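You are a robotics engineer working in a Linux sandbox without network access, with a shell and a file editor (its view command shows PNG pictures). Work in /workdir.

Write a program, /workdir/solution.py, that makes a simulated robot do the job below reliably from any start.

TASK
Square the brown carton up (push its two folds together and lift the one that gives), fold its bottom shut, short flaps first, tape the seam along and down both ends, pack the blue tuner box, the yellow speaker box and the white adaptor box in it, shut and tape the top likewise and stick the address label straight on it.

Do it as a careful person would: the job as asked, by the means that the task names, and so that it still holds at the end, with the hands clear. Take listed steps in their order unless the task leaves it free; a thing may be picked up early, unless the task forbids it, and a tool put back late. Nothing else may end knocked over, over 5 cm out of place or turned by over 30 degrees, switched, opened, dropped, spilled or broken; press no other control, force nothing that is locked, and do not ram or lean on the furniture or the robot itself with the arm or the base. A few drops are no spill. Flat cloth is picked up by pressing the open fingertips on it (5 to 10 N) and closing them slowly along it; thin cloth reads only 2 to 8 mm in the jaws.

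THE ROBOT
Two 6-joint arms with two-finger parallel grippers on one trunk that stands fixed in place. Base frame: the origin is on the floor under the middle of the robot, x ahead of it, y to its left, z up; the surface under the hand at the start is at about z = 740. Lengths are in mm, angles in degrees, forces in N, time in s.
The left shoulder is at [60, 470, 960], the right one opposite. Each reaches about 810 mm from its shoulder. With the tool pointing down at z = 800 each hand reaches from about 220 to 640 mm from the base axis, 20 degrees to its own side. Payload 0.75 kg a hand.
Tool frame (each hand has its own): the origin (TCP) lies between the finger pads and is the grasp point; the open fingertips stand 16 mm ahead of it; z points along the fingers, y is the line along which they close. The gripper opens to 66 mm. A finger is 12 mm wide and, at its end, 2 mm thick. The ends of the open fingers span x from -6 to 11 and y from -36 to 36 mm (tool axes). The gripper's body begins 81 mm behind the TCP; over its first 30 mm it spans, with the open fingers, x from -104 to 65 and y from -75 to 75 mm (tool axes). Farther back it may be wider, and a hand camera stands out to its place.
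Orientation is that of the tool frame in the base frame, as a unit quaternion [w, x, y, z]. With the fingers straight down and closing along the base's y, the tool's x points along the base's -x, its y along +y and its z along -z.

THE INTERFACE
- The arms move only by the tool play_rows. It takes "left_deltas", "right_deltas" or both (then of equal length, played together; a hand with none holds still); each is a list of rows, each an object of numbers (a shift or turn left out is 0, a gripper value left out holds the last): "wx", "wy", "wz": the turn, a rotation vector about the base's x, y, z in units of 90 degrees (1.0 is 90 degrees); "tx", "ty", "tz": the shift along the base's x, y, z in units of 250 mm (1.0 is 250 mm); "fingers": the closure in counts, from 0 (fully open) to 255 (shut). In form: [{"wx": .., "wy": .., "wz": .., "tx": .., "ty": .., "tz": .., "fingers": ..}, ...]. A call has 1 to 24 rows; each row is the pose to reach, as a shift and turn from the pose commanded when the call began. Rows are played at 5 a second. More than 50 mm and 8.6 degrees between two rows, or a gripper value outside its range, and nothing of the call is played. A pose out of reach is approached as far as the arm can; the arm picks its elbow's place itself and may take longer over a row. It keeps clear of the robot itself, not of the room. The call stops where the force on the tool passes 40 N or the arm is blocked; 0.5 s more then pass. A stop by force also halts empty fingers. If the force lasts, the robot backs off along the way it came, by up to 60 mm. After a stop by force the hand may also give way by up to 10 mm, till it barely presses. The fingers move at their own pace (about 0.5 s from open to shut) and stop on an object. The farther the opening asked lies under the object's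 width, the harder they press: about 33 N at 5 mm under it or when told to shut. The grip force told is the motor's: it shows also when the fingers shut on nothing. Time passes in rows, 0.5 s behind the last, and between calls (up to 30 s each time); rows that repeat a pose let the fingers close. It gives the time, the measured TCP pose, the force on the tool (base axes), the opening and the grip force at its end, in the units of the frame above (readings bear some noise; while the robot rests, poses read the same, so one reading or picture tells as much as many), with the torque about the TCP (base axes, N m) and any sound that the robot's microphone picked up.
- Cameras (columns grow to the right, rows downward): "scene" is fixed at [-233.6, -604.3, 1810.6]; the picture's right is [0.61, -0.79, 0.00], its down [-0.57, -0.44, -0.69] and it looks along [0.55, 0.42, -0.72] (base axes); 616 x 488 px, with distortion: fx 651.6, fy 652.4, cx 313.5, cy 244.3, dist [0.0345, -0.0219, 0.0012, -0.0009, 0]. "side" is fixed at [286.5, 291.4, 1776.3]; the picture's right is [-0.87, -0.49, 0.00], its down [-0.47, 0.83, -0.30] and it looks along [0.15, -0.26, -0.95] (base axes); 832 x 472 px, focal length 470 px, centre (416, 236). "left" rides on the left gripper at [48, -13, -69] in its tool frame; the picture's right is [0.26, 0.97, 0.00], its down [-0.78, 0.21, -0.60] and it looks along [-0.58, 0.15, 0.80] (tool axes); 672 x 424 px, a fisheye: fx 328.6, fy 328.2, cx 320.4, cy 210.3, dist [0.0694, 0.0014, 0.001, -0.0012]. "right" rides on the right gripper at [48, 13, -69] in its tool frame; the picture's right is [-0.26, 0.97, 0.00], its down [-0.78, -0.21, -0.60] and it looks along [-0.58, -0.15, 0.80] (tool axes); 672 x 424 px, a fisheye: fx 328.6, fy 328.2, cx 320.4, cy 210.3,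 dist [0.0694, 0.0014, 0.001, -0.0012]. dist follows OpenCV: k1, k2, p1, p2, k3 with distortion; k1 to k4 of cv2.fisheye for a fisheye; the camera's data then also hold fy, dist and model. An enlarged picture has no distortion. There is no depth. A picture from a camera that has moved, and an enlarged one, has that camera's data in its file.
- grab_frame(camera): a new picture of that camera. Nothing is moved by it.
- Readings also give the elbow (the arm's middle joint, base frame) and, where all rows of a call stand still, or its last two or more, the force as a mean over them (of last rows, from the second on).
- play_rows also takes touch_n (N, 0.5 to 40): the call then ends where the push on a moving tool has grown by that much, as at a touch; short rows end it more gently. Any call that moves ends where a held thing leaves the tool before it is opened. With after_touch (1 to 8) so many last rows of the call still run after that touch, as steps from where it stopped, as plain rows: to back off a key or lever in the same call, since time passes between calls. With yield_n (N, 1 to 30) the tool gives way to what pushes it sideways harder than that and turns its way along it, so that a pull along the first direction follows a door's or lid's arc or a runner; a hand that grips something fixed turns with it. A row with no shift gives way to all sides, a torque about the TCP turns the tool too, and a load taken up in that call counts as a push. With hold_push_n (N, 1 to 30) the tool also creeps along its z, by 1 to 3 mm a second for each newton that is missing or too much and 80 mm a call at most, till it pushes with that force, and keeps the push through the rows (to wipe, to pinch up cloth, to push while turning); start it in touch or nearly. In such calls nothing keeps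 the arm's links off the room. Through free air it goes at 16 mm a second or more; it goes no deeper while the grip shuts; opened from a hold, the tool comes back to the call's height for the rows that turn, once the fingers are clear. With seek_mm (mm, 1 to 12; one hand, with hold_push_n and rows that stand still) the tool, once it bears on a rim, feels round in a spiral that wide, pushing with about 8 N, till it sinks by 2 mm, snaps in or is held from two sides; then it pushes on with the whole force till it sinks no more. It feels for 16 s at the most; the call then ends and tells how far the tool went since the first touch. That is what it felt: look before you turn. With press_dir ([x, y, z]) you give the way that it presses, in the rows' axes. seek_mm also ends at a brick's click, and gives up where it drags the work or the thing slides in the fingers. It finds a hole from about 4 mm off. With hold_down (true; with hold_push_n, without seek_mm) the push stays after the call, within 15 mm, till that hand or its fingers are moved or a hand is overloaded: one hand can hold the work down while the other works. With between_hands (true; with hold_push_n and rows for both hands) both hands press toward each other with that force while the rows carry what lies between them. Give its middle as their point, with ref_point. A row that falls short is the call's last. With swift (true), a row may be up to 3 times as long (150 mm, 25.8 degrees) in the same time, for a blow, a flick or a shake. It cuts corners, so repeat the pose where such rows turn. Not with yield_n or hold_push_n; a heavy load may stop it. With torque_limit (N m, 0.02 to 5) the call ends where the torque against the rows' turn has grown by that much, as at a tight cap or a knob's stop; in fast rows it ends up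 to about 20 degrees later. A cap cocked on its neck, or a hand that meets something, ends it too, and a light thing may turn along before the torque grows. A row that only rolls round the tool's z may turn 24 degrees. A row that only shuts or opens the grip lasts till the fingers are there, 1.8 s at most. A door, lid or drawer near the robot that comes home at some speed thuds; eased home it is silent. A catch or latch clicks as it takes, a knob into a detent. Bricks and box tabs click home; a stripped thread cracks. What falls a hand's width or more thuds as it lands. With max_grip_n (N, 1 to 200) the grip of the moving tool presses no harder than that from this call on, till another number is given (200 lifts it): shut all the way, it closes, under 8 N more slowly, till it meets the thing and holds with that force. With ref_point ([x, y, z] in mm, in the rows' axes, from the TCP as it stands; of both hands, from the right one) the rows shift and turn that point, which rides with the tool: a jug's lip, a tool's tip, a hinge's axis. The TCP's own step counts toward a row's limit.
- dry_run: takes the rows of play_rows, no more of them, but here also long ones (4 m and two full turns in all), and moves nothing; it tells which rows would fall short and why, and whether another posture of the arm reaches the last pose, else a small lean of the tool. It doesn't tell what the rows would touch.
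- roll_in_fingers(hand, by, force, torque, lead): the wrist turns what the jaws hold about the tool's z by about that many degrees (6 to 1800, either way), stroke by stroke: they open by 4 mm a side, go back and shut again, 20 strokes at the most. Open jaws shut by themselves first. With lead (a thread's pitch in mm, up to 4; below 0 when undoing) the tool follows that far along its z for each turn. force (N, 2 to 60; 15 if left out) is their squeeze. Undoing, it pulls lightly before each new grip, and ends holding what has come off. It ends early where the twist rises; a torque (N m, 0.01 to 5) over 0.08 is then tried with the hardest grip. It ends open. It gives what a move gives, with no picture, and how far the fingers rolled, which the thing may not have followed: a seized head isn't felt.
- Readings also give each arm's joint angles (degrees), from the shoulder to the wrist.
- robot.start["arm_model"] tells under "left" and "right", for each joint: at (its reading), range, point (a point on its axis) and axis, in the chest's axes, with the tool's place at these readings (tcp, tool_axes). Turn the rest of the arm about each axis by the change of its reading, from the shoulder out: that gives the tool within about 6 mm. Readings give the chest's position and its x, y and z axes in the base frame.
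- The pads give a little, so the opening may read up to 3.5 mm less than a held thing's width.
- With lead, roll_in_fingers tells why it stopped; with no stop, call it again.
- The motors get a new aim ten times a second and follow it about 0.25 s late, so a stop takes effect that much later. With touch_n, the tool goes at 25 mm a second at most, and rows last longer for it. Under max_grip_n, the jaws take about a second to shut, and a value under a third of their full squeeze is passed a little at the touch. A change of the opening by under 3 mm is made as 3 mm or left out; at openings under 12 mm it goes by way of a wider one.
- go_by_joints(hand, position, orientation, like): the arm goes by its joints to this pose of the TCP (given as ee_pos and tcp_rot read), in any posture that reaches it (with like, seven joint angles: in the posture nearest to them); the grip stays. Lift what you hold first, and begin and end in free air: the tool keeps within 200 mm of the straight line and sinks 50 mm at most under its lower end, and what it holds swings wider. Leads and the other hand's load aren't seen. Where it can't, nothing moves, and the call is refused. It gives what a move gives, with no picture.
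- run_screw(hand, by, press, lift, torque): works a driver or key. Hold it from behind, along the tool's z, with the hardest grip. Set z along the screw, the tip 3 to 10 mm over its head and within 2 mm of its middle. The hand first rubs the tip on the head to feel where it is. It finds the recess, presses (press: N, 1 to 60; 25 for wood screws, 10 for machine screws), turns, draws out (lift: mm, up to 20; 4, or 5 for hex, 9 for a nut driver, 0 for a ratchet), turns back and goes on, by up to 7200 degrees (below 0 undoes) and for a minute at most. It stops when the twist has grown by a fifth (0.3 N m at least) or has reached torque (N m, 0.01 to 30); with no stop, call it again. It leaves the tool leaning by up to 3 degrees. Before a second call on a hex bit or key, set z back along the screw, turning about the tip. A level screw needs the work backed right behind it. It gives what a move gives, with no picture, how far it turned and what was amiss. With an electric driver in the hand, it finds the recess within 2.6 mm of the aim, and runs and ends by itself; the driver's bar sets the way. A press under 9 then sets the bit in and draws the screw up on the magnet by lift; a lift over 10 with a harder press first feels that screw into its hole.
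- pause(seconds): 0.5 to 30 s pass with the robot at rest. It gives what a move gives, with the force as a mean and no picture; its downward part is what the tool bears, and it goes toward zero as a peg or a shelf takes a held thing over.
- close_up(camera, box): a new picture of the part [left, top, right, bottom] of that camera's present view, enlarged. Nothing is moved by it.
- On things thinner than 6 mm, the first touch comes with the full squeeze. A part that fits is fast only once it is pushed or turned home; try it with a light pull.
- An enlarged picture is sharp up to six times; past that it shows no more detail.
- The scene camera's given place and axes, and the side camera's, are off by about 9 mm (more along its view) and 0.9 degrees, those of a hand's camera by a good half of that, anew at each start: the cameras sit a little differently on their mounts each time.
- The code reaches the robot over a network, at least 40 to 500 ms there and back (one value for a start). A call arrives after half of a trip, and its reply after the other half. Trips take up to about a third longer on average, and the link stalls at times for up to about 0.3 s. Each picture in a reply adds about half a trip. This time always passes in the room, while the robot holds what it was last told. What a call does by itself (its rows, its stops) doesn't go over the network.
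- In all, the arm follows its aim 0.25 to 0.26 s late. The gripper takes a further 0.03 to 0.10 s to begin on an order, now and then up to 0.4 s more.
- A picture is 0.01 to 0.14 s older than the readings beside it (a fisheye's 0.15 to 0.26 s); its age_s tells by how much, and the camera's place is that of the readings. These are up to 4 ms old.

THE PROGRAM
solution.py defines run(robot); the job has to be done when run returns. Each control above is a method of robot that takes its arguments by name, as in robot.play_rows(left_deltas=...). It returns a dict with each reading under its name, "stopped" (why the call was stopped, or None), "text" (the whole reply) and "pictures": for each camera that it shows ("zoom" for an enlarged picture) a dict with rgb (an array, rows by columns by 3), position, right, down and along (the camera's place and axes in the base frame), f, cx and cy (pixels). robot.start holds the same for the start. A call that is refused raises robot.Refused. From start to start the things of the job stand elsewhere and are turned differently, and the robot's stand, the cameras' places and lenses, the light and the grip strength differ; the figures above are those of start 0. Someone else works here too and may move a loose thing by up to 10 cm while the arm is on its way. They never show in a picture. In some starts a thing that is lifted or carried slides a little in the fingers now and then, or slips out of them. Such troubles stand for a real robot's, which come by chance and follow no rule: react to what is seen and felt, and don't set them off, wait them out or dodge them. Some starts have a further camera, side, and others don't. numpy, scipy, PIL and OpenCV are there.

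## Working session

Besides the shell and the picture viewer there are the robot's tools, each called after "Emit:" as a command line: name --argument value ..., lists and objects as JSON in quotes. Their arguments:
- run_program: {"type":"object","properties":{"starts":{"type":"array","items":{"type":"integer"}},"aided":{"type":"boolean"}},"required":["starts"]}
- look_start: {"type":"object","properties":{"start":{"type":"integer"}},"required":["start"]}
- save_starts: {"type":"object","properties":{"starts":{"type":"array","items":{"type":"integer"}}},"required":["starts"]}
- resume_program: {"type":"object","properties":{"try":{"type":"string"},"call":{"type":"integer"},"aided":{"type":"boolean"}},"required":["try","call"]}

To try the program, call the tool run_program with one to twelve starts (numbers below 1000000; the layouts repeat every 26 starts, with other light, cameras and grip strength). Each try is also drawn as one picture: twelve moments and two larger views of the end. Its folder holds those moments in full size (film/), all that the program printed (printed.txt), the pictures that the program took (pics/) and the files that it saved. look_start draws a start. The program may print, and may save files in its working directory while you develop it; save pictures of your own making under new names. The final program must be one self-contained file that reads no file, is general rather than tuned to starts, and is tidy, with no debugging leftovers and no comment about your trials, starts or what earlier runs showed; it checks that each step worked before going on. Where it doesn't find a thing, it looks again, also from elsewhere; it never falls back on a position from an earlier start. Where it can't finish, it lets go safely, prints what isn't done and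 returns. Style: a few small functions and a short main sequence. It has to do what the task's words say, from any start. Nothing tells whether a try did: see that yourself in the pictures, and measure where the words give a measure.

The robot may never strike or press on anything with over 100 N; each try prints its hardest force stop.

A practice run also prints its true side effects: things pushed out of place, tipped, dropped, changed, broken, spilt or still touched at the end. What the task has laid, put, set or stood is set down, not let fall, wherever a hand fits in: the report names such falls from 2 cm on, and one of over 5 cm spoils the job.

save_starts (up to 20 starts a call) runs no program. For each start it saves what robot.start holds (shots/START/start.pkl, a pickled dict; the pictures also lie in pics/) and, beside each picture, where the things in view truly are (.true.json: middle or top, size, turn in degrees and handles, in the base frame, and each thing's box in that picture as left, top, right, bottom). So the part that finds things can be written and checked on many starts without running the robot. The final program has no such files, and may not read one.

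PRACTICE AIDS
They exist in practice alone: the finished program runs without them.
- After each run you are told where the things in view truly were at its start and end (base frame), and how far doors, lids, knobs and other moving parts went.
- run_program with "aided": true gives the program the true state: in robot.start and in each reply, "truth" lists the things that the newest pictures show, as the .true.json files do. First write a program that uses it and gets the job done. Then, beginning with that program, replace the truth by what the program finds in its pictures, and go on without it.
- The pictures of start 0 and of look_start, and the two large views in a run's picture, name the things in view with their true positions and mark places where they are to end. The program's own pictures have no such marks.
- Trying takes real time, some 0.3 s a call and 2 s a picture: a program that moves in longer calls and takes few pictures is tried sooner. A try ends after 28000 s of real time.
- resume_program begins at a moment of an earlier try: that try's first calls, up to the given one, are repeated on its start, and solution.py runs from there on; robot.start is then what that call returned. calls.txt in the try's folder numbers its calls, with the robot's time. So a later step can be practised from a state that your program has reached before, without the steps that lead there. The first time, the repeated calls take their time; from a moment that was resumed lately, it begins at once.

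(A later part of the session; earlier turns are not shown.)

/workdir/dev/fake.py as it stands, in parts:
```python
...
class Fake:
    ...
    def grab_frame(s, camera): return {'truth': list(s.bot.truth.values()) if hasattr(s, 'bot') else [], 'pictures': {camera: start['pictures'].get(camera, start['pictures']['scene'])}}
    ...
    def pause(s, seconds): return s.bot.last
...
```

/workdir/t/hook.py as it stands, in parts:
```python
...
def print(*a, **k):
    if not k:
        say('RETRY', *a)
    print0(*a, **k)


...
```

View /tmp/m1.png

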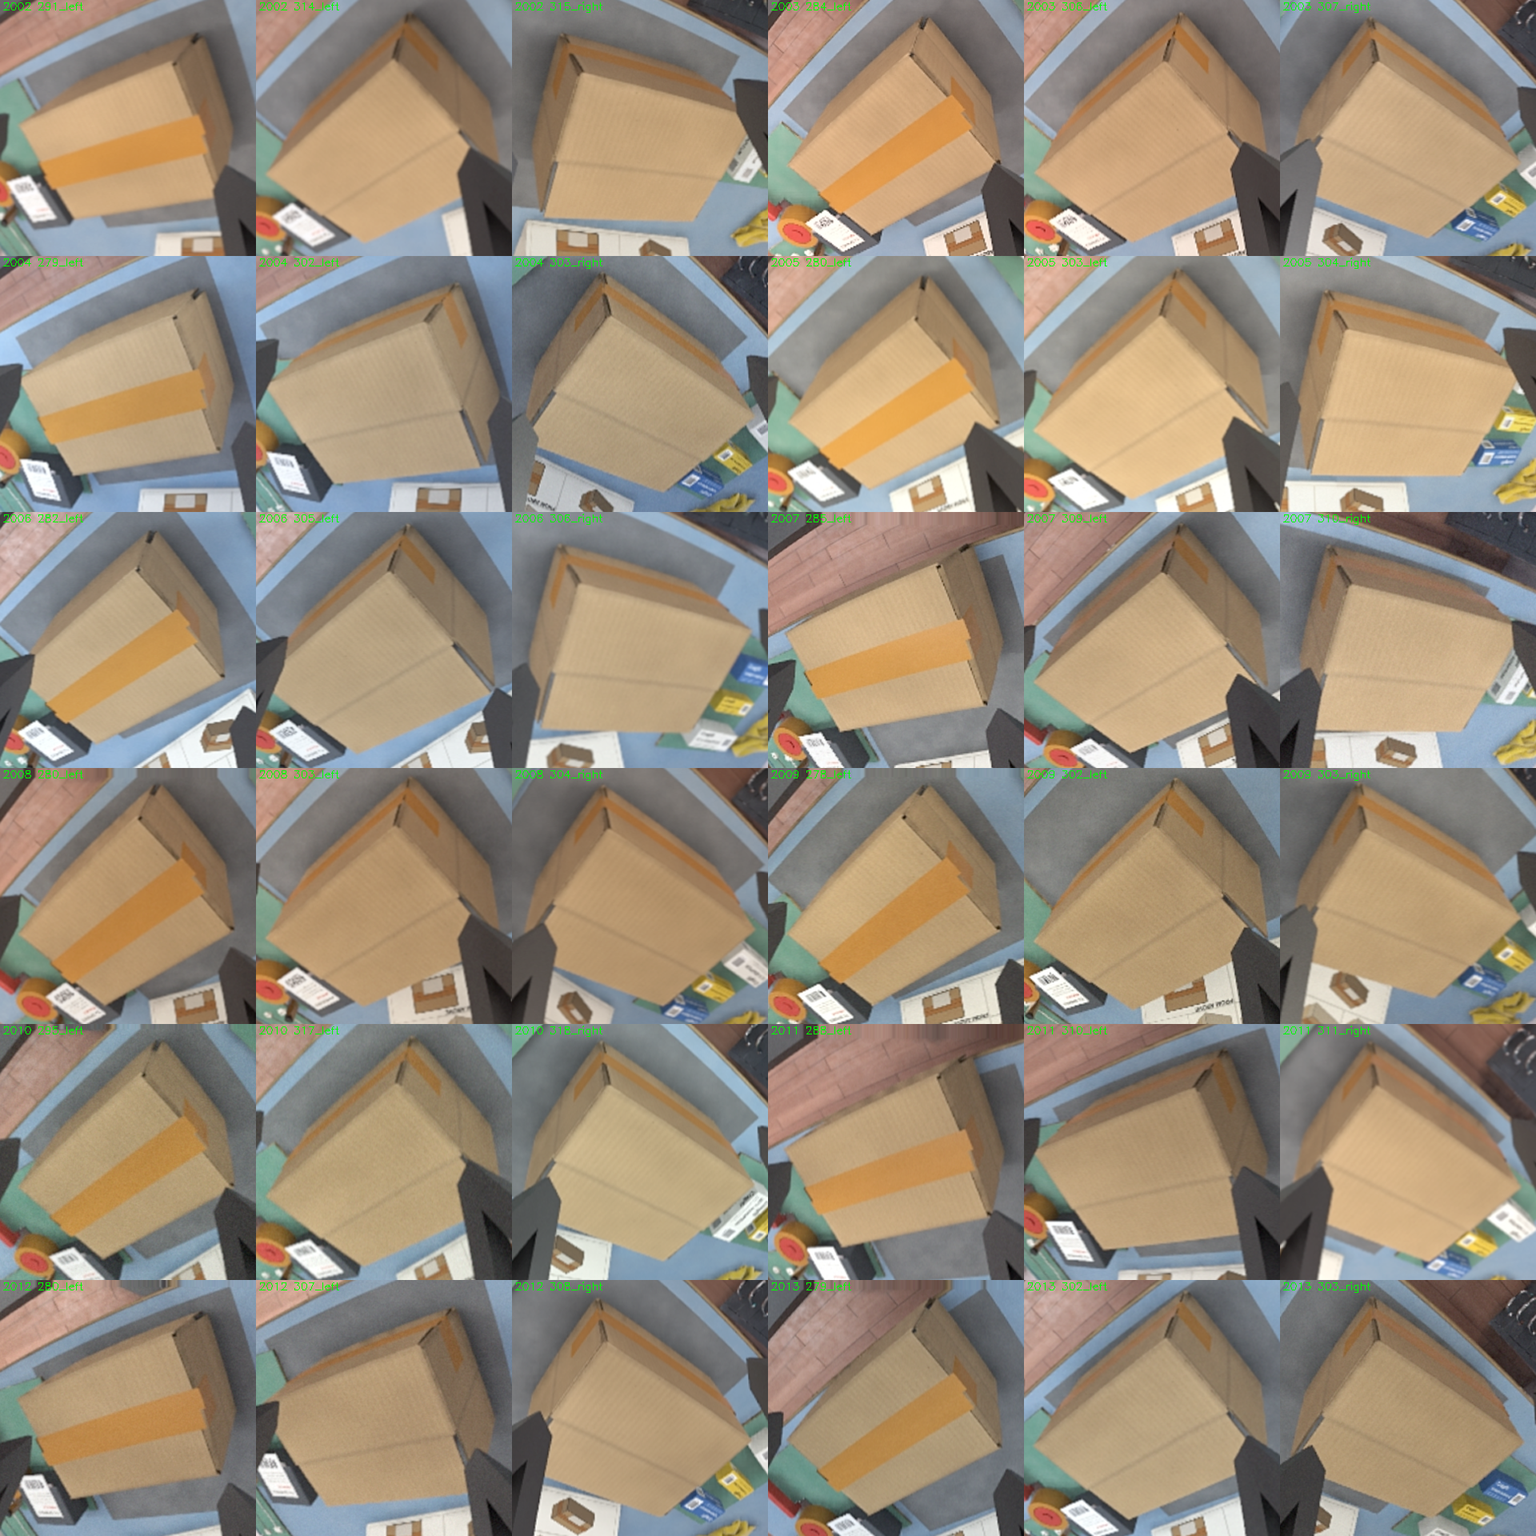

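View /tmp/m2.png

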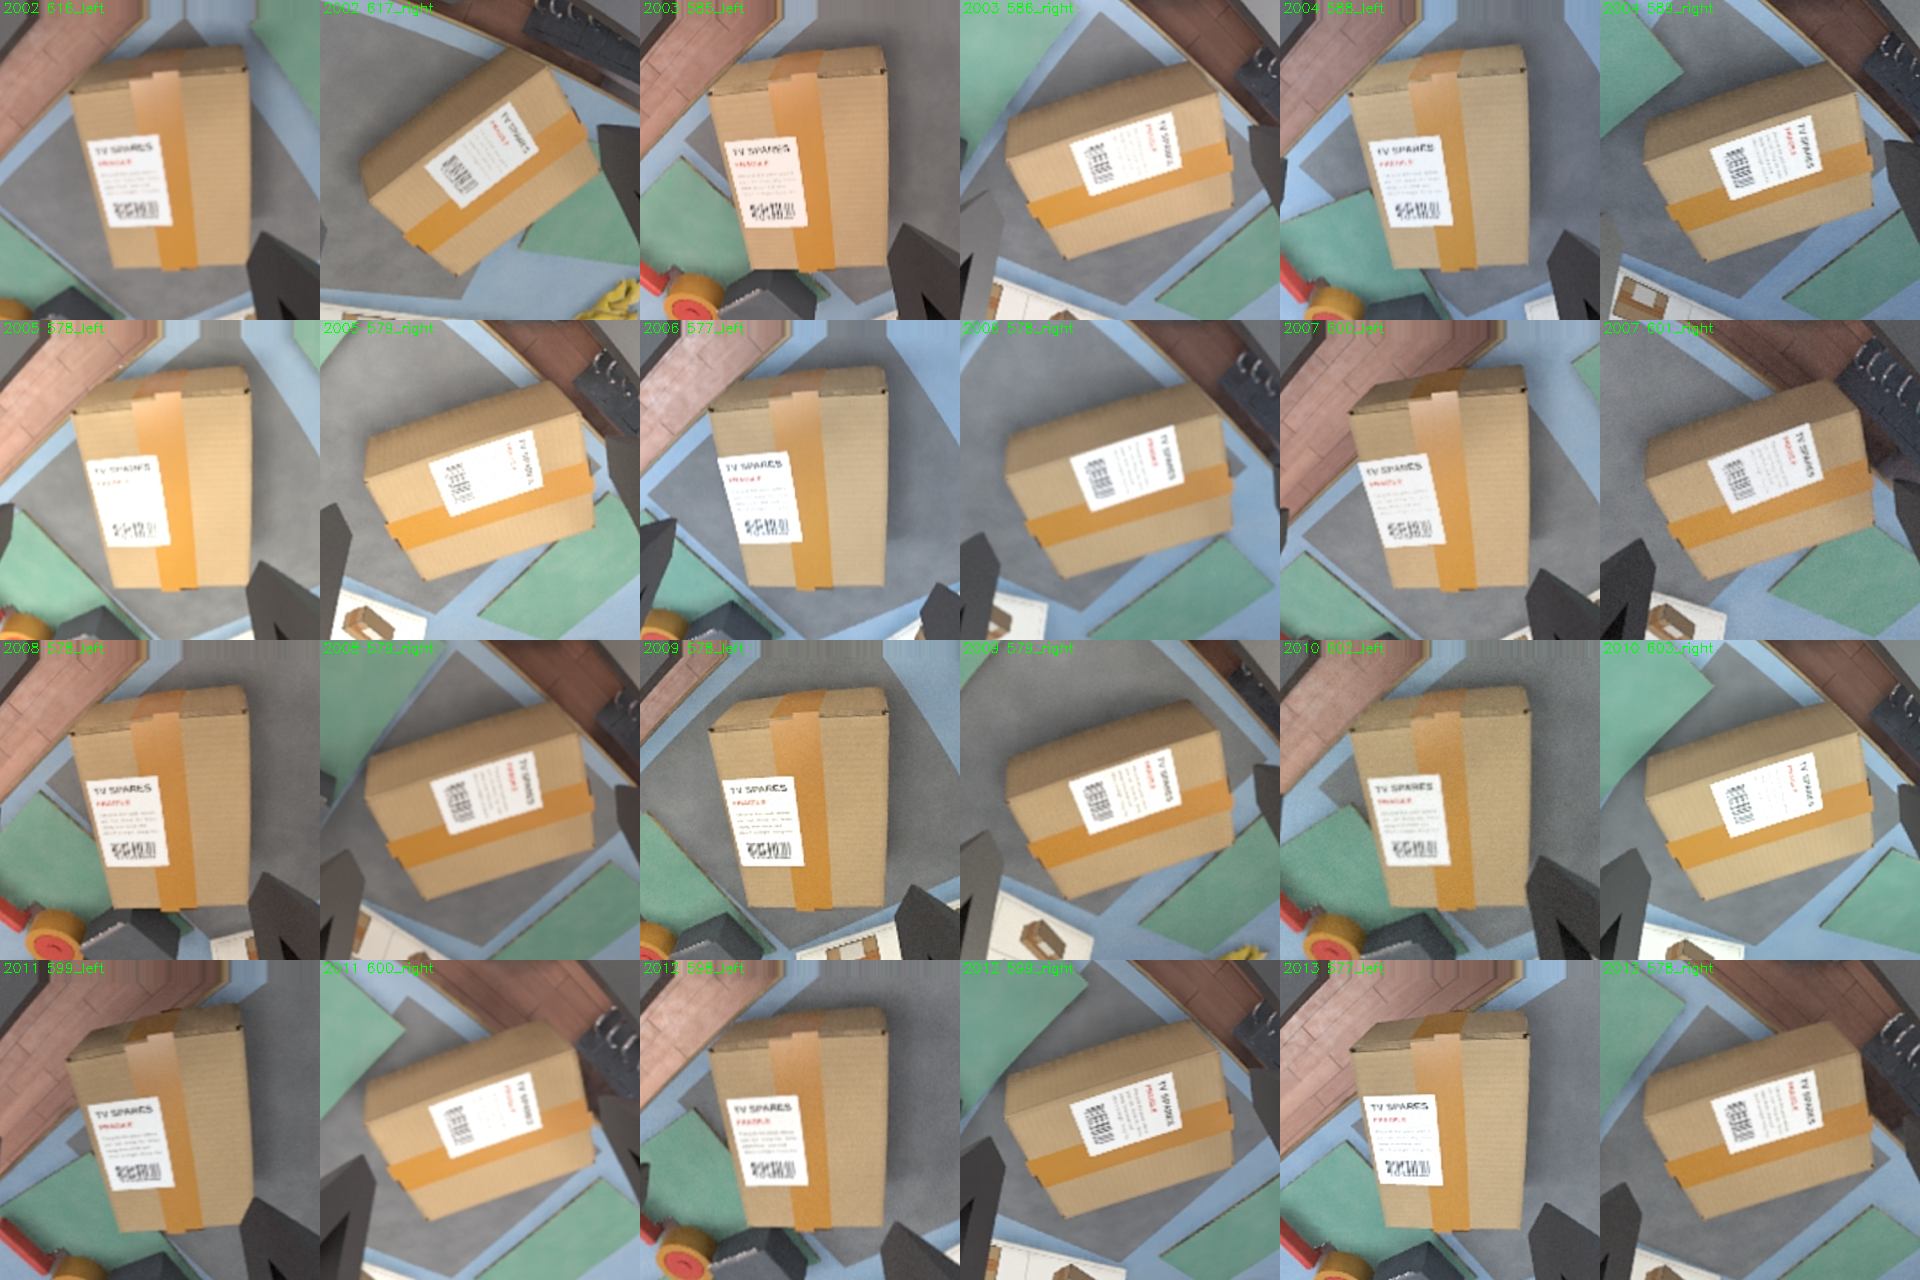

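View /tmp/m3.png

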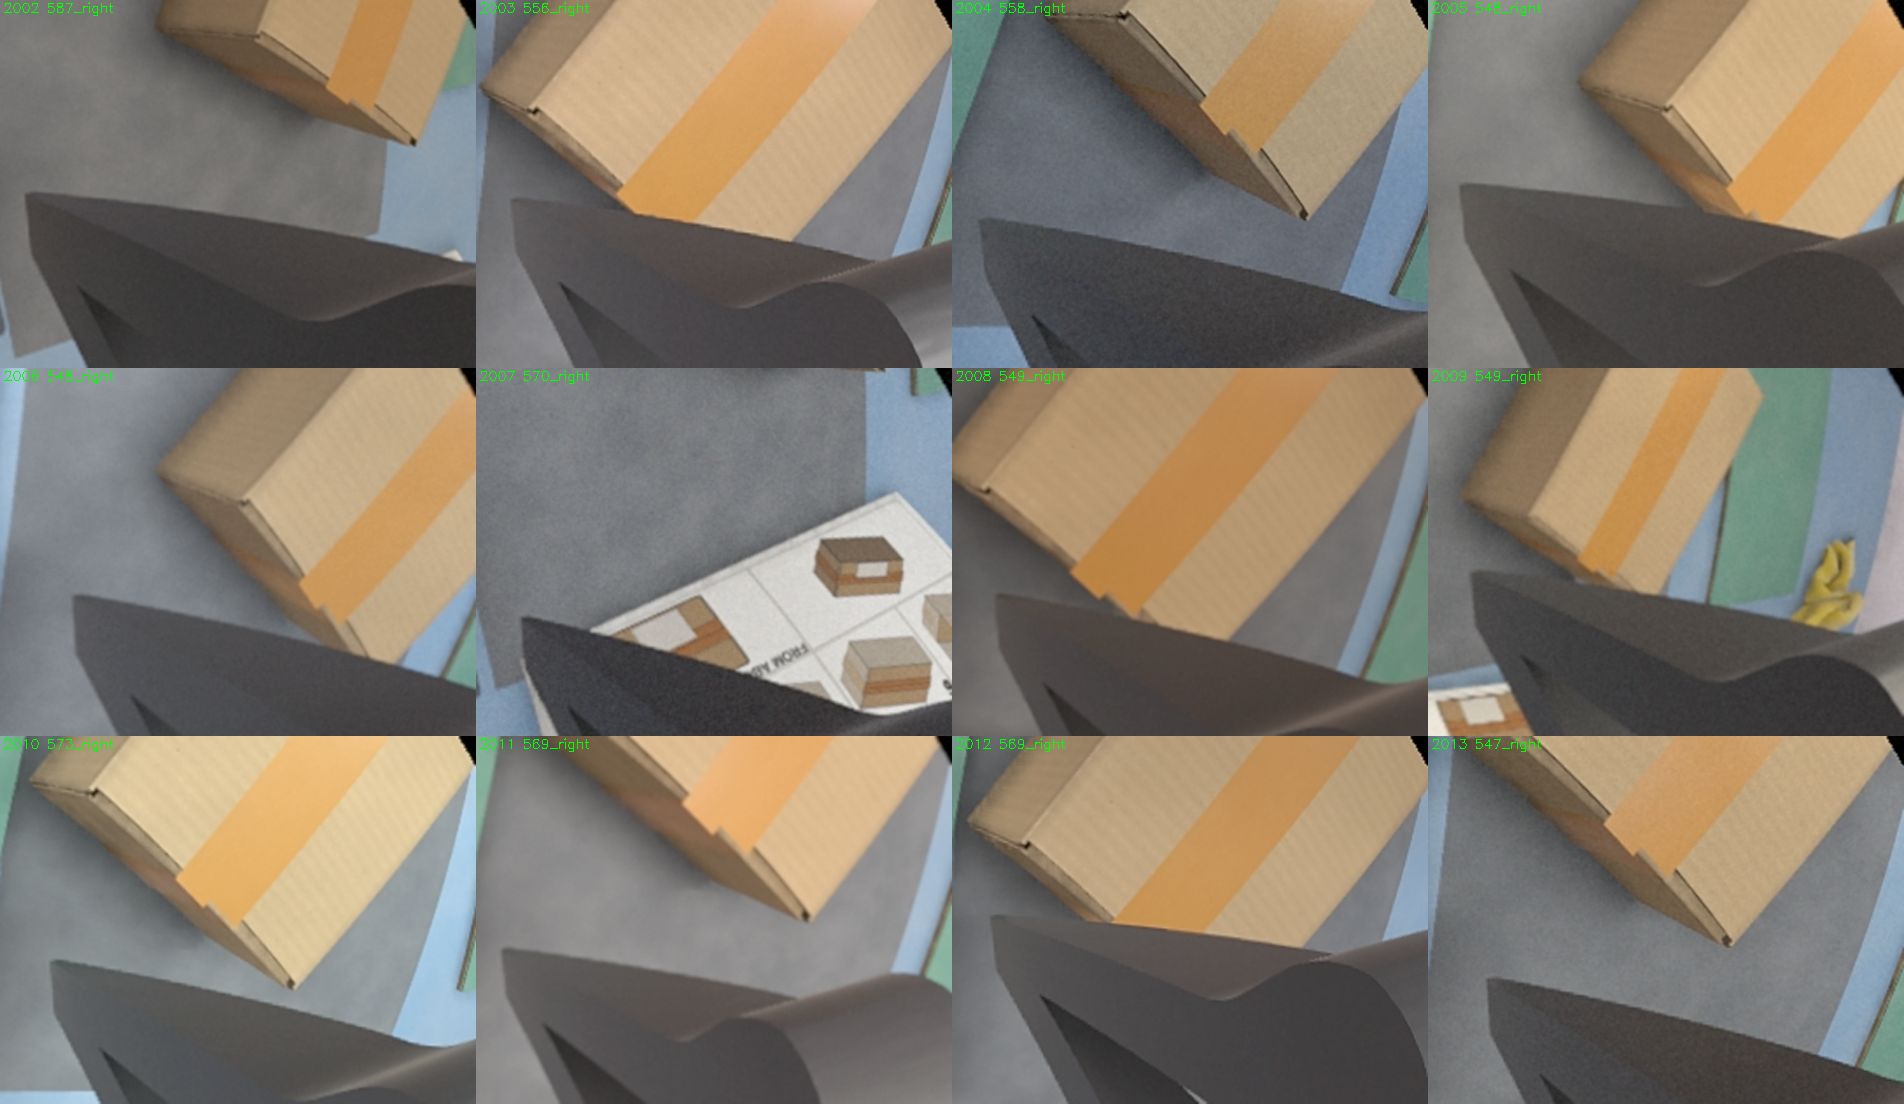

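```bash
cd /workdir
cat > t/inspect.py <<'E'
def run(robot):
    robot.go_by_joints(hand='right', position=[560, -215, 975], orientation=[0, -0.857, 0.515, 0])
    robot.pause(seconds=1)
    robot.grab_frame(camera='right')
    print('looked')
E
mv t/inspect.py t/look_far.py; cp t/look_far.py solution.py; for s in 2003 2007 2008 2009 2012; do tail -1 runs/089_start$s/calls.txt; done
```

```text
531 1274.3 s grab_frame
546 1269.9 s grab_frame
524 1299.6 s grab_frame
524 1275.9 s grab_frame
543 1281.8 s grab_frame
```

Emit:
resume_program --try "089_start2007" --call 546

```text
start 2007: the program ran to its end; ended at 1274 s after 3 calls; force stops 0; side effects: none; picture: runs/090_start2007/film.png
truly, at the start (base frame, mm): blue tuner box middle [480.0, 423.0, 768.0], turned 4.0 degrees; brown carton inside top [428.0, -32.0, 829.0], turned -101.0 degrees; yellow speaker box middle [482.0, 328.0, 766.0], turned 1.0 degrees; white adaptor box middle [483.0, 228.0, 772.0], turned -2.0 degrees; address label middle [597.0, -410.0, 823.0], turned -90.0 degrees; brown carton back bottom flap middle [346.0, -190.0, 753.0], turned to 0.0 degrees (shut 90.0, open 0.0); brown carton front bottom flap middle [380.0, -23.0, 742.0], turned to 0.1 degrees (shut 90.0, open 0.0); brown carton left bottom flap middle [390.0, 11.0, 749.0], turned to 0.1 degrees (shut 90.0, open 0.0); brown carton right bottom flap middle [343.0, -225.0, 746.0], turned to -0.0 degrees (shut 90.0, open 0.0); brown carton back wall middle [438.0, -208.0, 753.0], turned to 178.0 degrees (shut 90.0, open 0.0); brown carton left wall middle [478.0, -7.0, 749.0], turned to 2.0 degrees (shut 90.0, open 0.0); brown carton right wall middle [431.0, -243.0, 746.0], turned to 2.0 degrees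 (shut 90.0, open 0.0); brown carton back top flap middle [530.0, -226.0, 753.0], turned to -0.1 degrees (shut 90.0, open 0.0); brown carton front top flap middle [564.0, -60.0, 743.0], turned to -0.0 degrees (shut 90.0, open 0.0); brown carton left top flap middle [567.0, -25.0, 749.0], turned to 0.1 degrees (shut 90.0, open 0.0); brown carton right top flap middle [520.0, -260.0, 747.0], turned to 0.4 degrees (shut 90.0, open 0.0)
truly, at the end (base frame, mm): brown carton middle [446.0, 33.0, 792.0], turned -34.0 degrees; blue tuner box middle [353.0, -13.0, 767.0], turned 58.0 degrees; brown carton inside top [397.0, -39.0, 748.0], turned -34.0 degrees; yellow speaker box middle [345.0, -7.0, 805.0], turned 56.0 degrees; white adaptor box middle [406.0, -48.0, 767.0], turned 58.0 degrees; address label middle [368.0, -78.0, 845.0], turned 59.0 degrees; brown carton right top flap middle [464.0, -86.0, 837.0], turned to 93.1 degrees (shut 90.0, open 0.0); brown carton right wall middle [501.0, -109.0, 792.0], turned to 87.8 degrees (shut 90.0, open 0.0); brown carton back top flap middle [378.0, -79.0, 843.0], turned to 90.2 degrees (shut 90.0, open 0.0); brown carton front top flap middle [422.0, -3.0, 843.0], turned to 90.2 degrees (shut 90.0, open 0.0); label feeder middle [625.0, -410.0, 785.0], turned -89.0 degrees; brown carton back wall middle [354.0, -114.0, 792.0], turned to 92.2 degrees (shut 90.0, open 0.0); leaflet middle [794.0, -79.0, 873.0], turned -86.0 degrees; brown carton back bottom flap middle [378.0, -79.0, 742.0], turned to 90.0 degrees (shut 90.0, open 0.0); brown carton left top flap middle [336.0, 5.0, 839.0], turned to 89.9 degrees (shut 90.0, open 0.0); brown carton front bottom flap middle [422.0, -3.0, 742.0], turned to 90.0 degrees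 (shut 90.0, open 0.0)
truly, parts that move: brown carton back bottom flap turns from 90 (shut) to 0 (open) degrees: 0 at the start, -10 to 90.3 on the way, 90 at the end; brown carton front bottom flap turns from 90 (shut) to 0 (open) degrees: 0.1 at the start, -2.5 to 90.4 on the way, 90 at the end; brown carton left bottom flap turns from 90 (shut) to 0 (open) degrees: 0.1 at the start, -0.3 to 166.4 on the way, 89.7 at the end; brown carton right bottom flap turns from 90 (shut) to 0 (open) degrees: -0 at the start, -0 to 163.1 on the way, 89.7 at the end; brown carton back wall turns from 90 (shut) to 0 (open) degrees: 178 at the start, 45 to 178 on the way, 92.2 at the end; brown carton left wall turns from 90 (shut) to 0 (open) degrees: 2 at the start, 2 to 135 on the way, 87.8 at the end; brown carton right wall turns from 90 (shut) to 0 (open) degrees: 2 at the start, 2 to 135 on the way, 87.8 at the end; brown carton back top flap turns from 90 (shut) to 0 (open) degrees: -0.1 at the start, -2.9 to 90.4 on the way, 90.2 at the end
looked
```

```bash
cd /workdir && ls runs/090_start2007/pics | tail -5 && cp "$(ls runs/090_start2007/pics/*right.png | tail -1)" /tmp/m.png
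```

```text
602_right.json
602_right.png
605_right.json
605_right.png
```

View /tmp/m.png

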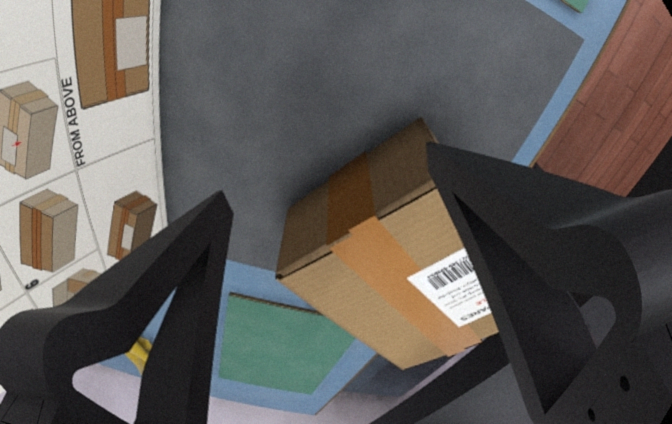

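Emit:
resume_program --try "089_start2008" --call 524

```text
start 2008: the program ran to its end; ended at 1304 s after 3 calls; force stops 0; side effects: none; picture: runs/091_start2008/film.png
truly, at the start (base frame, mm): brown carton middle [454.0, 100.0, 743.0], turned -85.0 degrees; blue tuner box middle [653.0, 377.0, 768.0], turned -87.0 degrees; brown carton inside top [410.0, 97.0, 829.0], turned -85.0 degrees; yellow speaker box middle [558.0, 377.0, 766.0], turned -90.0 degrees; white adaptor box middle [458.0, 378.0, 772.0], turned -93.0 degrees; address label middle [528.0, -251.0, 823.0], turned -89.0 degrees; order board middle [548.0, 377.0, 744.0], turned -90.0 degrees; brown carton back bottom flap middle [377.0, -78.0, 754.0], turned to 0.0 degrees (shut 90.0, open 0.0); brown carton front bottom flap middle [361.0, 92.0, 743.0], turned to -0.0 degrees (shut 90.0, open 0.0); brown carton left bottom flap middle [361.0, 127.0, 749.0], turned to 0.1 degrees (shut 90.0, open 0.0); brown carton back wall middle [470.0, -69.0, 753.0], turned to 178.0 degrees (shut 90.0, open 0.0); brown carton left wall middle [451.0, 135.0, 749.0], turned to 2.0 degrees (shut 90.0, open 0.0); brown carton left top flap middle [540.0, 144.0, 749.0], turned to 0.1 degrees (shut 90.0, open 0.0); brown carton back top flap middle [564.0, -60.0, 753.0], turned to 0.0 degrees (shut 90.0, open 0.0); brown carton front top flap middle [548.0, 109.0, 742.0], turned to 0.1 degrees (shut 90.0, open 0.0); yellow cloth middle [670.0, 634.0, 760.0], its own corners [[577.0, 703.0, 741.0], [612.0, 602.0, 741.0], [733.0, 539.0, 741.0], [663.0, 720.0, 758.0]], 22% lying open
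truly, at the end (base frame, mm): brown carton middle [450.0, 44.0, 792.0], turned -34.0 degrees; blue tuner box middle [361.0, 0.0, 767.0], turned 57.0 degrees; brown carton inside top [402.0, -28.0, 748.0], turned -34.0 degrees; yellow speaker box middle [350.0, 8.0, 805.0], turned -126.0 degrees; white adaptor box middle [413.0, -35.0, 769.0], turned -124.0 degrees; address label middle [376.0, -63.0, 845.0], turned 56.0 degrees; label feeder middle [554.0, -250.0, 785.0], turned -89.0 degrees; brown carton right top flap middle [469.0, -75.0, 839.0], turned to 89.9 degrees (shut 90.0, open 0.0); brown carton right wall middle [506.0, -98.0, 792.0], turned to 87.8 degrees (shut 90.0, open 0.0); packing board middle [460.0, -308.0, 744.0], turned -88.0 degrees; red tape gun middle [453.0, -381.0, 777.0], turned 1.0 degrees; brown carton back top flap middle [383.0, -68.0, 843.0], turned to 90.2 degrees (shut 90.0, open 0.0); brown carton back wall middle [359.0, -104.0, 792.0], turned to 92.2 degrees (shut 90.0, open 0.0); brown carton front top flap middle [426.0, 8.0, 843.0], turned to 90.2 degrees (shut 90.0, open 0.0); brown carton back bottom flap middle [383.0, -68.0, 742.0], turned to 90.0 degrees (shut 90.0, open 0.0); brown carton left top flap middle [340.0, 15.0, 839.0], turned to 89.9 degrees (shut 90.0, open 0.0)
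truly, parts that move: brown carton back bottom flap turns from 90 (shut) to 0 (open) degrees: 0 at the start, -10.9 to 90.4 on the way, 90 at the end; brown carton front bottom flap turns from 90 (shut) to 0 (open) degrees: -0 at the start, -2.5 to 90.4 on the way, 90 at the end; brown carton left bottom flap turns from 90 (shut) to 0 (open) degrees: 0.1 at the start, 0.1 to 166 on the way, 89.7 at the end; brown carton back wall turns from 90 (shut) to 0 (open) degrees: 178 at the start, 45 to 178 on the way, 92.2 at the end; brown carton left wall turns from 90 (shut) to 0 (open) degrees: 2 at the start, 2 to 135 on the way, 87.8 at the end; brown carton left top flap turns from 90 (shut) to 0 (open) degrees: 0.1 at the start, -1.2 to 100.5 on the way, 89.9 at the end; brown carton back top flap turns from 90 (shut) to 0 (open) degrees: 0 at the start, -1.8 to 90.3 on the way, 90.2 at the end; brown carton front top flap turns from 90 (shut) to 0 (open) degrees: 0.1 at the start, -1.3 to 90.3 on the way, 90.2 at the end
looked
```

Emit:
resume_program --try "089_start2009" --call 524

```text
start 2009: the program ran to its end; ended at 1280 s after 3 calls; force stops 0; side effects: none; picture: runs/092_start2009/film.png
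truly, at the start (base frame, mm): brown carton middle [391.0, 70.0, 742.0], turned -90.0 degrees; blue tuner box middle [547.0, 319.0, 768.0], turned -86.0 degrees; brown carton inside top [346.0, 70.0, 829.0], turned -90.0 degrees; yellow speaker box middle [452.0, 318.0, 766.0], turned -89.0 degrees; white adaptor box middle [352.0, 317.0, 772.0], turned -92.0 degrees; address label middle [514.0, -353.0, 823.0], turned -95.0 degrees; brown carton back wall middle [392.0, -100.0, 752.0], turned to 178.0 degrees (shut 90.0, open 0.0); brown carton back bottom flap middle [298.0, -100.0, 752.0], turned to 0.1 degrees (shut 90.0, open 0.0); brown carton front bottom flap middle [297.0, 70.0, 742.0], turned to -0.0 degrees (shut 90.0, open 0.0); brown carton left wall middle [390.0, 105.0, 749.0], turned to 2.0 degrees (shut 90.0, open 0.0); brown carton back top flap middle [485.0, -99.0, 752.0], turned to 0.1 degrees (shut 90.0, open 0.0); brown carton left bottom flap middle [300.0, 105.0, 749.0], turned to 0.1 degrees (shut 90.0, open 0.0); brown carton front top flap middle [484.0, 71.0, 742.0], turned to -0.0 degrees (shut 90.0, open 0.0); brown carton left top flap middle [480.0, 106.0, 749.0], turned to 0.1 degrees (shut 90.0, open 0.0); order board middle [442.0, 318.0, 744.0], turned -89.0 degrees; label feeder middle [539.0, -356.0, 785.0], turned -95.0 degrees
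truly, at the end (base frame, mm): brown carton middle [448.0, 43.0, 792.0], turned -33.0 degrees; blue tuner box middle [358.0, 2.0, 767.0], turned 56.0 degrees; brown carton inside top [401.0, -29.0, 748.0], turned -33.0 degrees; yellow speaker box middle [348.0, 8.0, 805.0], turned 53.0 degrees; white adaptor box middle [412.0, -33.0, 767.0], turned -121.0 degrees; address label middle [375.0, -67.0, 845.0], turned 57.0 degrees; brown carton right top flap middle [468.0, -75.0, 838.0], turned to 91.8 degrees (shut 90.0, open 0.0); brown carton right wall middle [505.0, -98.0, 792.0], turned to 87.8 degrees (shut 90.0, open 0.0); label feeder middle [540.0, -356.0, 785.0], turned -95.0 degrees; brown carton back top flap middle [382.0, -69.0, 843.0], turned to 90.2 degrees (shut 90.0, open 0.0); brown carton back wall middle [358.0, -105.0, 792.0], turned to 92.2 degrees (shut 90.0, open 0.0); leaflet middle [760.0, -61.0, 873.0], turned -96.0 degrees; brown carton front top flap middle [425.0, 7.0, 843.0], turned to 90.2 degrees (shut 90.0, open 0.0); packing board middle [439.0, -402.0, 744.0], turned -95.0 degrees; brown carton back bottom flap middle [382.0, -69.0, 742.0], turned to 90.0 degrees (shut 90.0, open 0.0); red tape gun middle [434.0, -483.0, 777.0], turned -13.0 degrees
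truly, parts that move: brown carton back wall turns from 90 (shut) to 0 (open) degrees: 178 at the start, 45 to 178 on the way, 92.2 at the end; brown carton back bottom flap turns from 90 (shut) to 0 (open) degrees: 0.1 at the start, -10.4 to 90.3 on the way, 90 at the end; brown carton front bottom flap turns from 90 (shut) to 0 (open) degrees: -0 at the start, -2.6 to 90.4 on the way, 90 at the end; brown carton left wall turns from 90 (shut) to 0 (open) degrees: 2 at the start, 2 to 135 on the way, 87.8 at the end; brown carton back top flap turns from 90 (shut) to 0 (open) degrees: 0.1 at the start, -1.9 to 90.3 on the way, 90.2 at the end; brown carton left bottom flap turns from 90 (shut) to 0 (open) degrees: 0.1 at the start, 0.1 to 164.2 on the way, 89.7 at the end; brown carton front top flap turns from 90 (shut) to 0 (open) degrees: -0 at the start, -0.4 to 90.3 on the way, 90.2 at the end; brown carton left top flap turns from 90 (shut) to 0 (open) degrees: 0.1 at the start, -1.2 to 98.5 on the way, 89.9 at the end
looked
```

Emit:
resume_program --try "089_start2012" --call 543

```text
start 2012: the program ran to its end; ended at 1285 s after 3 calls; force stops 0; side effects: none; picture: runs/093_start2012/film.png
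truly, at the start (base frame, mm): blue tuner box middle [576.0, 454.0, 768.0], turned -94.0 degrees; brown carton inside top [436.0, 159.0, 829.0], turned -90.0 degrees; yellow speaker box middle [482.0, 466.0, 766.0], turned -97.0 degrees; white adaptor box middle [383.0, 479.0, 772.0], turned -100.0 degrees; address label middle [538.0, -205.0, 823.0], turned -96.0 degrees; brown carton back bottom flap middle [386.0, -12.0, 753.0], turned to 0.0 degrees (shut 90.0, open 0.0); brown carton back wall middle [480.0, -12.0, 753.0], turned to 178.0 degrees (shut 90.0, open 0.0); brown carton front bottom flap middle [386.0, 158.0, 743.0], turned to -0.0 degrees (shut 90.0, open 0.0); brown carton left bottom flap middle [390.0, 193.0, 749.0], turned to 0.1 degrees (shut 90.0, open 0.0); brown carton back top flap middle [574.0, -12.0, 753.0], turned to 0.0 degrees (shut 90.0, open 0.0); brown carton left wall middle [480.0, 193.0, 749.0], turned to 2.0 degrees (shut 90.0, open 0.0); order board middle [472.0, 467.0, 744.0], turned -97.0 degrees; brown carton front top flap middle [574.0, 158.0, 742.0], turned to 0.0 degrees (shut 90.0, open 0.0); label feeder middle [564.0, -208.0, 785.0], turned -96.0 degrees; packing board middle [463.0, -252.0, 744.0], turned -96.0 degrees; brown carton left top flap middle [570.0, 193.0, 749.0], turned to 0.1 degrees (shut 90.0, open 0.0)
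truly, at the end (base frame, mm): brown carton middle [455.0, 103.0, 792.0], turned -34.0 degrees; blue tuner box middle [362.0, 65.0, 767.0], turned 54.0 degrees; brown carton inside top [407.0, 31.0, 748.0], turned -34.0 degrees; yellow speaker box middle [353.0, 68.0, 805.0], turned -125.0 degrees; white adaptor box middle [415.0, 24.0, 767.0], turned -123.0 degrees; address label middle [383.0, -1.0, 845.0], turned 57.0 degrees; label feeder middle [564.0, -208.0, 785.0], turned -96.0 degrees; red tape gun middle [452.0, -323.0, 777.0], turned -6.0 degrees; packing board middle [463.0, -253.0, 744.0], turned -96.0 degrees; brown carton right top flap middle [473.0, -16.0, 838.0], turned to 91.8 degrees (shut 90.0, open 0.0); brown carton right wall middle [510.0, -39.0, 792.0], turned to 87.8 degrees (shut 90.0, open 0.0); brown carton back top flap middle [387.0, -8.0, 843.0], turned to 90.2 degrees (shut 90.0, open 0.0); brown carton back wall middle [363.0, -44.0, 792.0], turned to 92.2 degrees (shut 90.0, open 0.0); white lead plug middle [596.0, -443.0, 752.0], turned 0.0 degrees; brown carton front top flap middle [431.0, 67.0, 843.0], turned to 90.2 degrees (shut 90.0, open 0.0); brown carton left top flap middle [345.0, 75.0, 839.0], turned to 89.9 degrees (shut 90.0, open 0.0)
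truly, parts that move: brown carton back bottom flap turns from 90 (shut) to 0 (open) degrees: 0 at the start, -8.9 to 90.4 on the way, 90 at the end; brown carton back wall turns from 90 (shut) to 0 (open) degrees: 178 at the start, 45 to 178 on the way, 92.2 at the end; brown carton front bottom flap turns from 90 (shut) to 0 (open) degrees: -0 at the start, -2.6 to 90.4 on the way, 90 at the end; brown carton left bottom flap turns from 90 (shut) to 0 (open) degrees: 0.1 at the start, -0.2 to 165.7 on the way, 89.7 at the end; brown carton back top flap turns from 90 (shut) to 0 (open) degrees: 0 at the start, -2 to 90.3 on the way, 90.2 at the end; brown carton left wall turns from 90 (shut) to 0 (open) degrees: 2 at the start, 2 to 135 on the way, 87.8 at the end; brown carton front top flap turns from 90 (shut) to 0 (open) degrees: 0 at the start, -0.4 to 90.3 on the way, 90.2 at the end; brown carton left top flap turns from 90 (shut) to 0 (open) degrees: 0.1 at the start, -1 to 97.2 on the way, 89.9 at the end
looked
```

Emit:
resume_program --try "089_start2003" --call 531

```text
start 2003: the program ran to its end; ended at 1278 s after 3 calls; force stops 0; side effects: none; picture: runs/094_start2003/film.png
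truly, at the start (base frame, mm): brown carton middle [467.0, 125.0, 742.0], turned -90.0 degrees; blue tuner box middle [572.0, 380.0, 768.0], turned -87.0 degrees; brown carton inside top [422.0, 125.0, 829.0], turned -90.0 degrees; yellow speaker box middle [477.0, 380.0, 766.0], turned -90.0 degrees; white adaptor box middle [377.0, 380.0, 772.0], turned -93.0 degrees; address label middle [537.0, -265.0, 823.0], turned -90.0 degrees; brown carton back bottom flap middle [373.0, -45.0, 752.0], turned to 0.1 degrees (shut 90.0, open 0.0); brown carton back wall middle [467.0, -45.0, 752.0], turned to 178.0 degrees (shut 90.0, open 0.0); order board middle [467.0, 380.0, 744.0], turned -90.0 degrees; brown carton front bottom flap middle [373.0, 125.0, 742.0], turned to -0.0 degrees (shut 90.0, open 0.0); brown carton left bottom flap middle [377.0, 160.0, 749.0], turned to 0.1 degrees (shut 90.0, open 0.0); brown carton back top flap middle [561.0, -45.0, 752.0], turned to 0.1 degrees (shut 90.0, open 0.0); brown carton left wall middle [467.0, 160.0, 749.0], turned to 2.0 degrees (shut 90.0, open 0.0); brown carton front top flap middle [561.0, 125.0, 742.0], turned to -0.0 degrees (shut 90.0, open 0.0); label feeder middle [563.0, -265.0, 785.0], turned -90.0 degrees; brown carton left top flap middle [557.0, 160.0, 749.0], turned to 0.1 degrees (shut 90.0, open 0.0)
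truly, at the end (base frame, mm): brown carton middle [453.0, 38.0, 792.0], turned -34.0 degrees; blue tuner box middle [362.0, -6.0, 767.0], turned 56.0 degrees; brown carton inside top [405.0, -33.0, 748.0], turned -34.0 degrees; yellow speaker box middle [354.0, 2.0, 805.0], turned 53.0 degrees; white adaptor box middle [415.0, -39.0, 767.0], turned -122.0 degrees; address label middle [379.0, -68.0, 845.0], turned 56.0 degrees; label feeder middle [564.0, -265.0, 785.0], turned -90.0 degrees; brown carton right top flap middle [472.0, -81.0, 836.0], turned to 93.6 degrees (shut 90.0, open 0.0); brown carton right wall middle [508.0, -104.0, 792.0], turned to 87.8 degrees (shut 90.0, open 0.0); brown carton back top flap middle [385.0, -73.0, 843.0], turned to 90.2 degrees (shut 90.0, open 0.0); packing board middle [468.0, -320.0, 744.0], turned -90.0 degrees; red tape gun middle [460.0, -392.0, 777.0], turned -1.0 degrees; brown carton front top flap middle [429.0, 3.0, 843.0], turned to 90.2 degrees (shut 90.0, open 0.0); brown carton back wall middle [361.0, -109.0, 792.0], turned to 92.2 degrees (shut 90.0, open 0.0); brown carton back bottom flap middle [385.0, -73.0, 742.0], turned to 90.0 degrees (shut 90.0, open 0.0); brown carton left top flap middle [343.0, 10.0, 839.0], turned to 89.9 degrees (shut 90.0, open 0.0)
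truly, parts that move: brown carton back bottom flap turns from 90 (shut) to 0 (open) degrees: 0.1 at the start, -10.2 to 90.4 on the way, 90 at the end; brown carton back wall turns from 90 (shut) to 0 (open) degrees: 178 at the start, 45 to 178 on the way, 92.2 at the end; brown carton front bottom flap turns from 90 (shut) to 0 (open) degrees: -0 at the start, -2.6 to 90.4 on the way, 90 at the end; brown carton left bottom flap turns from 90 (shut) to 0 (open) degrees: 0.1 at the start, 0 to 166.2 on the way, 89.7 at the end; brown carton back top flap turns from 90 (shut) to 0 (open) degrees: 0.1 at the start, -2.5 to 90.4 on the way, 90.2 at the end; brown carton left wall turns from 90 (shut) to 0 (open) degrees: 2 at the start, 2 to 135 on the way, 87.8 at the end; brown carton front top flap turns from 90 (shut) to 0 (open) degrees: -0 at the start, -0.9 to 90.3 on the way, 90.2 at the end; brown carton left top flap turns from 90 (shut) to 0 (open) degrees: 0.1 at the start, -1.1 to 100.7 on the way, 89.9 at the end
looked
```

```bash
cd /workdir && cp final_1815.py solution.py && md5sum solution.py runs/089_start2013/solution.py && python3 - <<'E'
import glob,cv2,numpy as np
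c=[]
for r in ('091_start2008','092_start2009','093_start2012','094_start2003'):
    f=sorted(glob.glob(f'/workdir/runs/{r}/pics/*right.png'))[-1]
    im=cv2.imread(f); im=np.clip(255*(im/255.)**.75,0,255).astype(np.uint8); cv2.putText(im,r,(3,14),0,.55,(0,255,0)); c.append(im)
cv2.imwrite('/tmp/m.png',np.vstack([np.hstack(c[:2]),np.hstack(c[2:])]))
E
grep -n -E "open\(|pickle|truth|import |debug|TODO" solution.py; grep -n "#" solution.py | cut -c1-150
```

```text
07cdcb1d4943db1e3dadfbe7cc7296f9  solution.py
07cdcb1d4943db1e3dadfbe7cc7296f9  runs/089_start2013/solution.py
6:import contextlib
7:import copy
8:import itertools
9:import re
10:from operator import itemgetter
12:import cv2
13:import numpy as np
14:from scipy.optimize import least_squares
15:from scipy.spatial.transform import Rotation
37:# ---------------------------------------------------------------- geometry
178:# ---------------------------------------------------------------- one arm
370:# ---------------------------------------------------------------- seeing
374:# A colour is a range of tones (log red/green, log green/blue, log brightness) from lit to shaded, and a tolerance.
543:# ---------------------------------------------------------------- the things of the job
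629:# ---------------------------------------------------------------- calibration
711:# ---------------------------------------------------------------- the robot at its table
901:# ---------------------------------------------------------------- taking stock
984:# ---------------------------------------------------------------- squaring the carton up
1167:# ---------------------------------------------------------------- moving the square carton
1260:# ---------------------------------------------------------------- folding the flaps
1384:# ---------------------------------------------------------------- taping
1630:# ---------------------------------------------------------------- packing
1707:# ---------------------------------------------------------------- labelling
1761:# ---------------------------------------------------------------- the job
```

View /tmp/m.png

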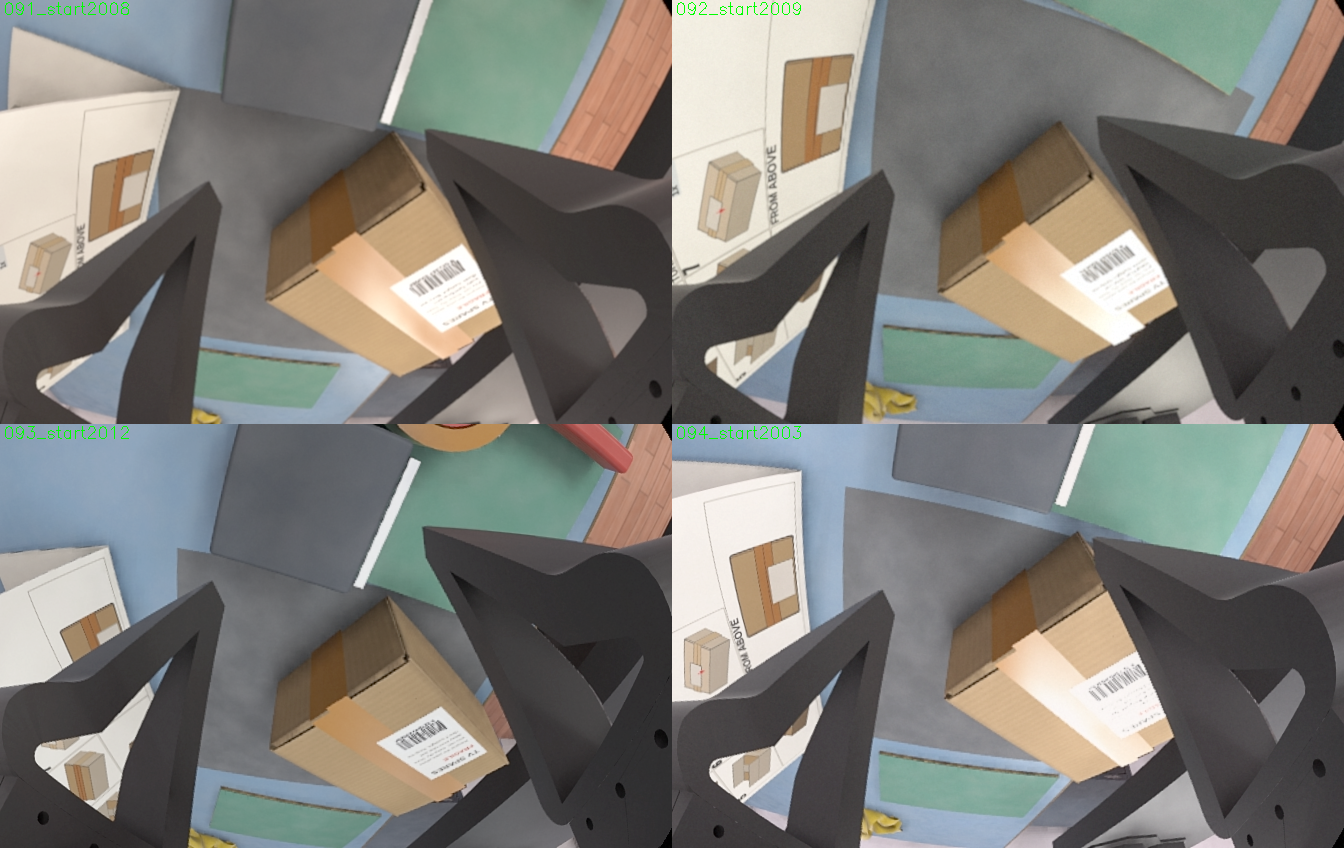

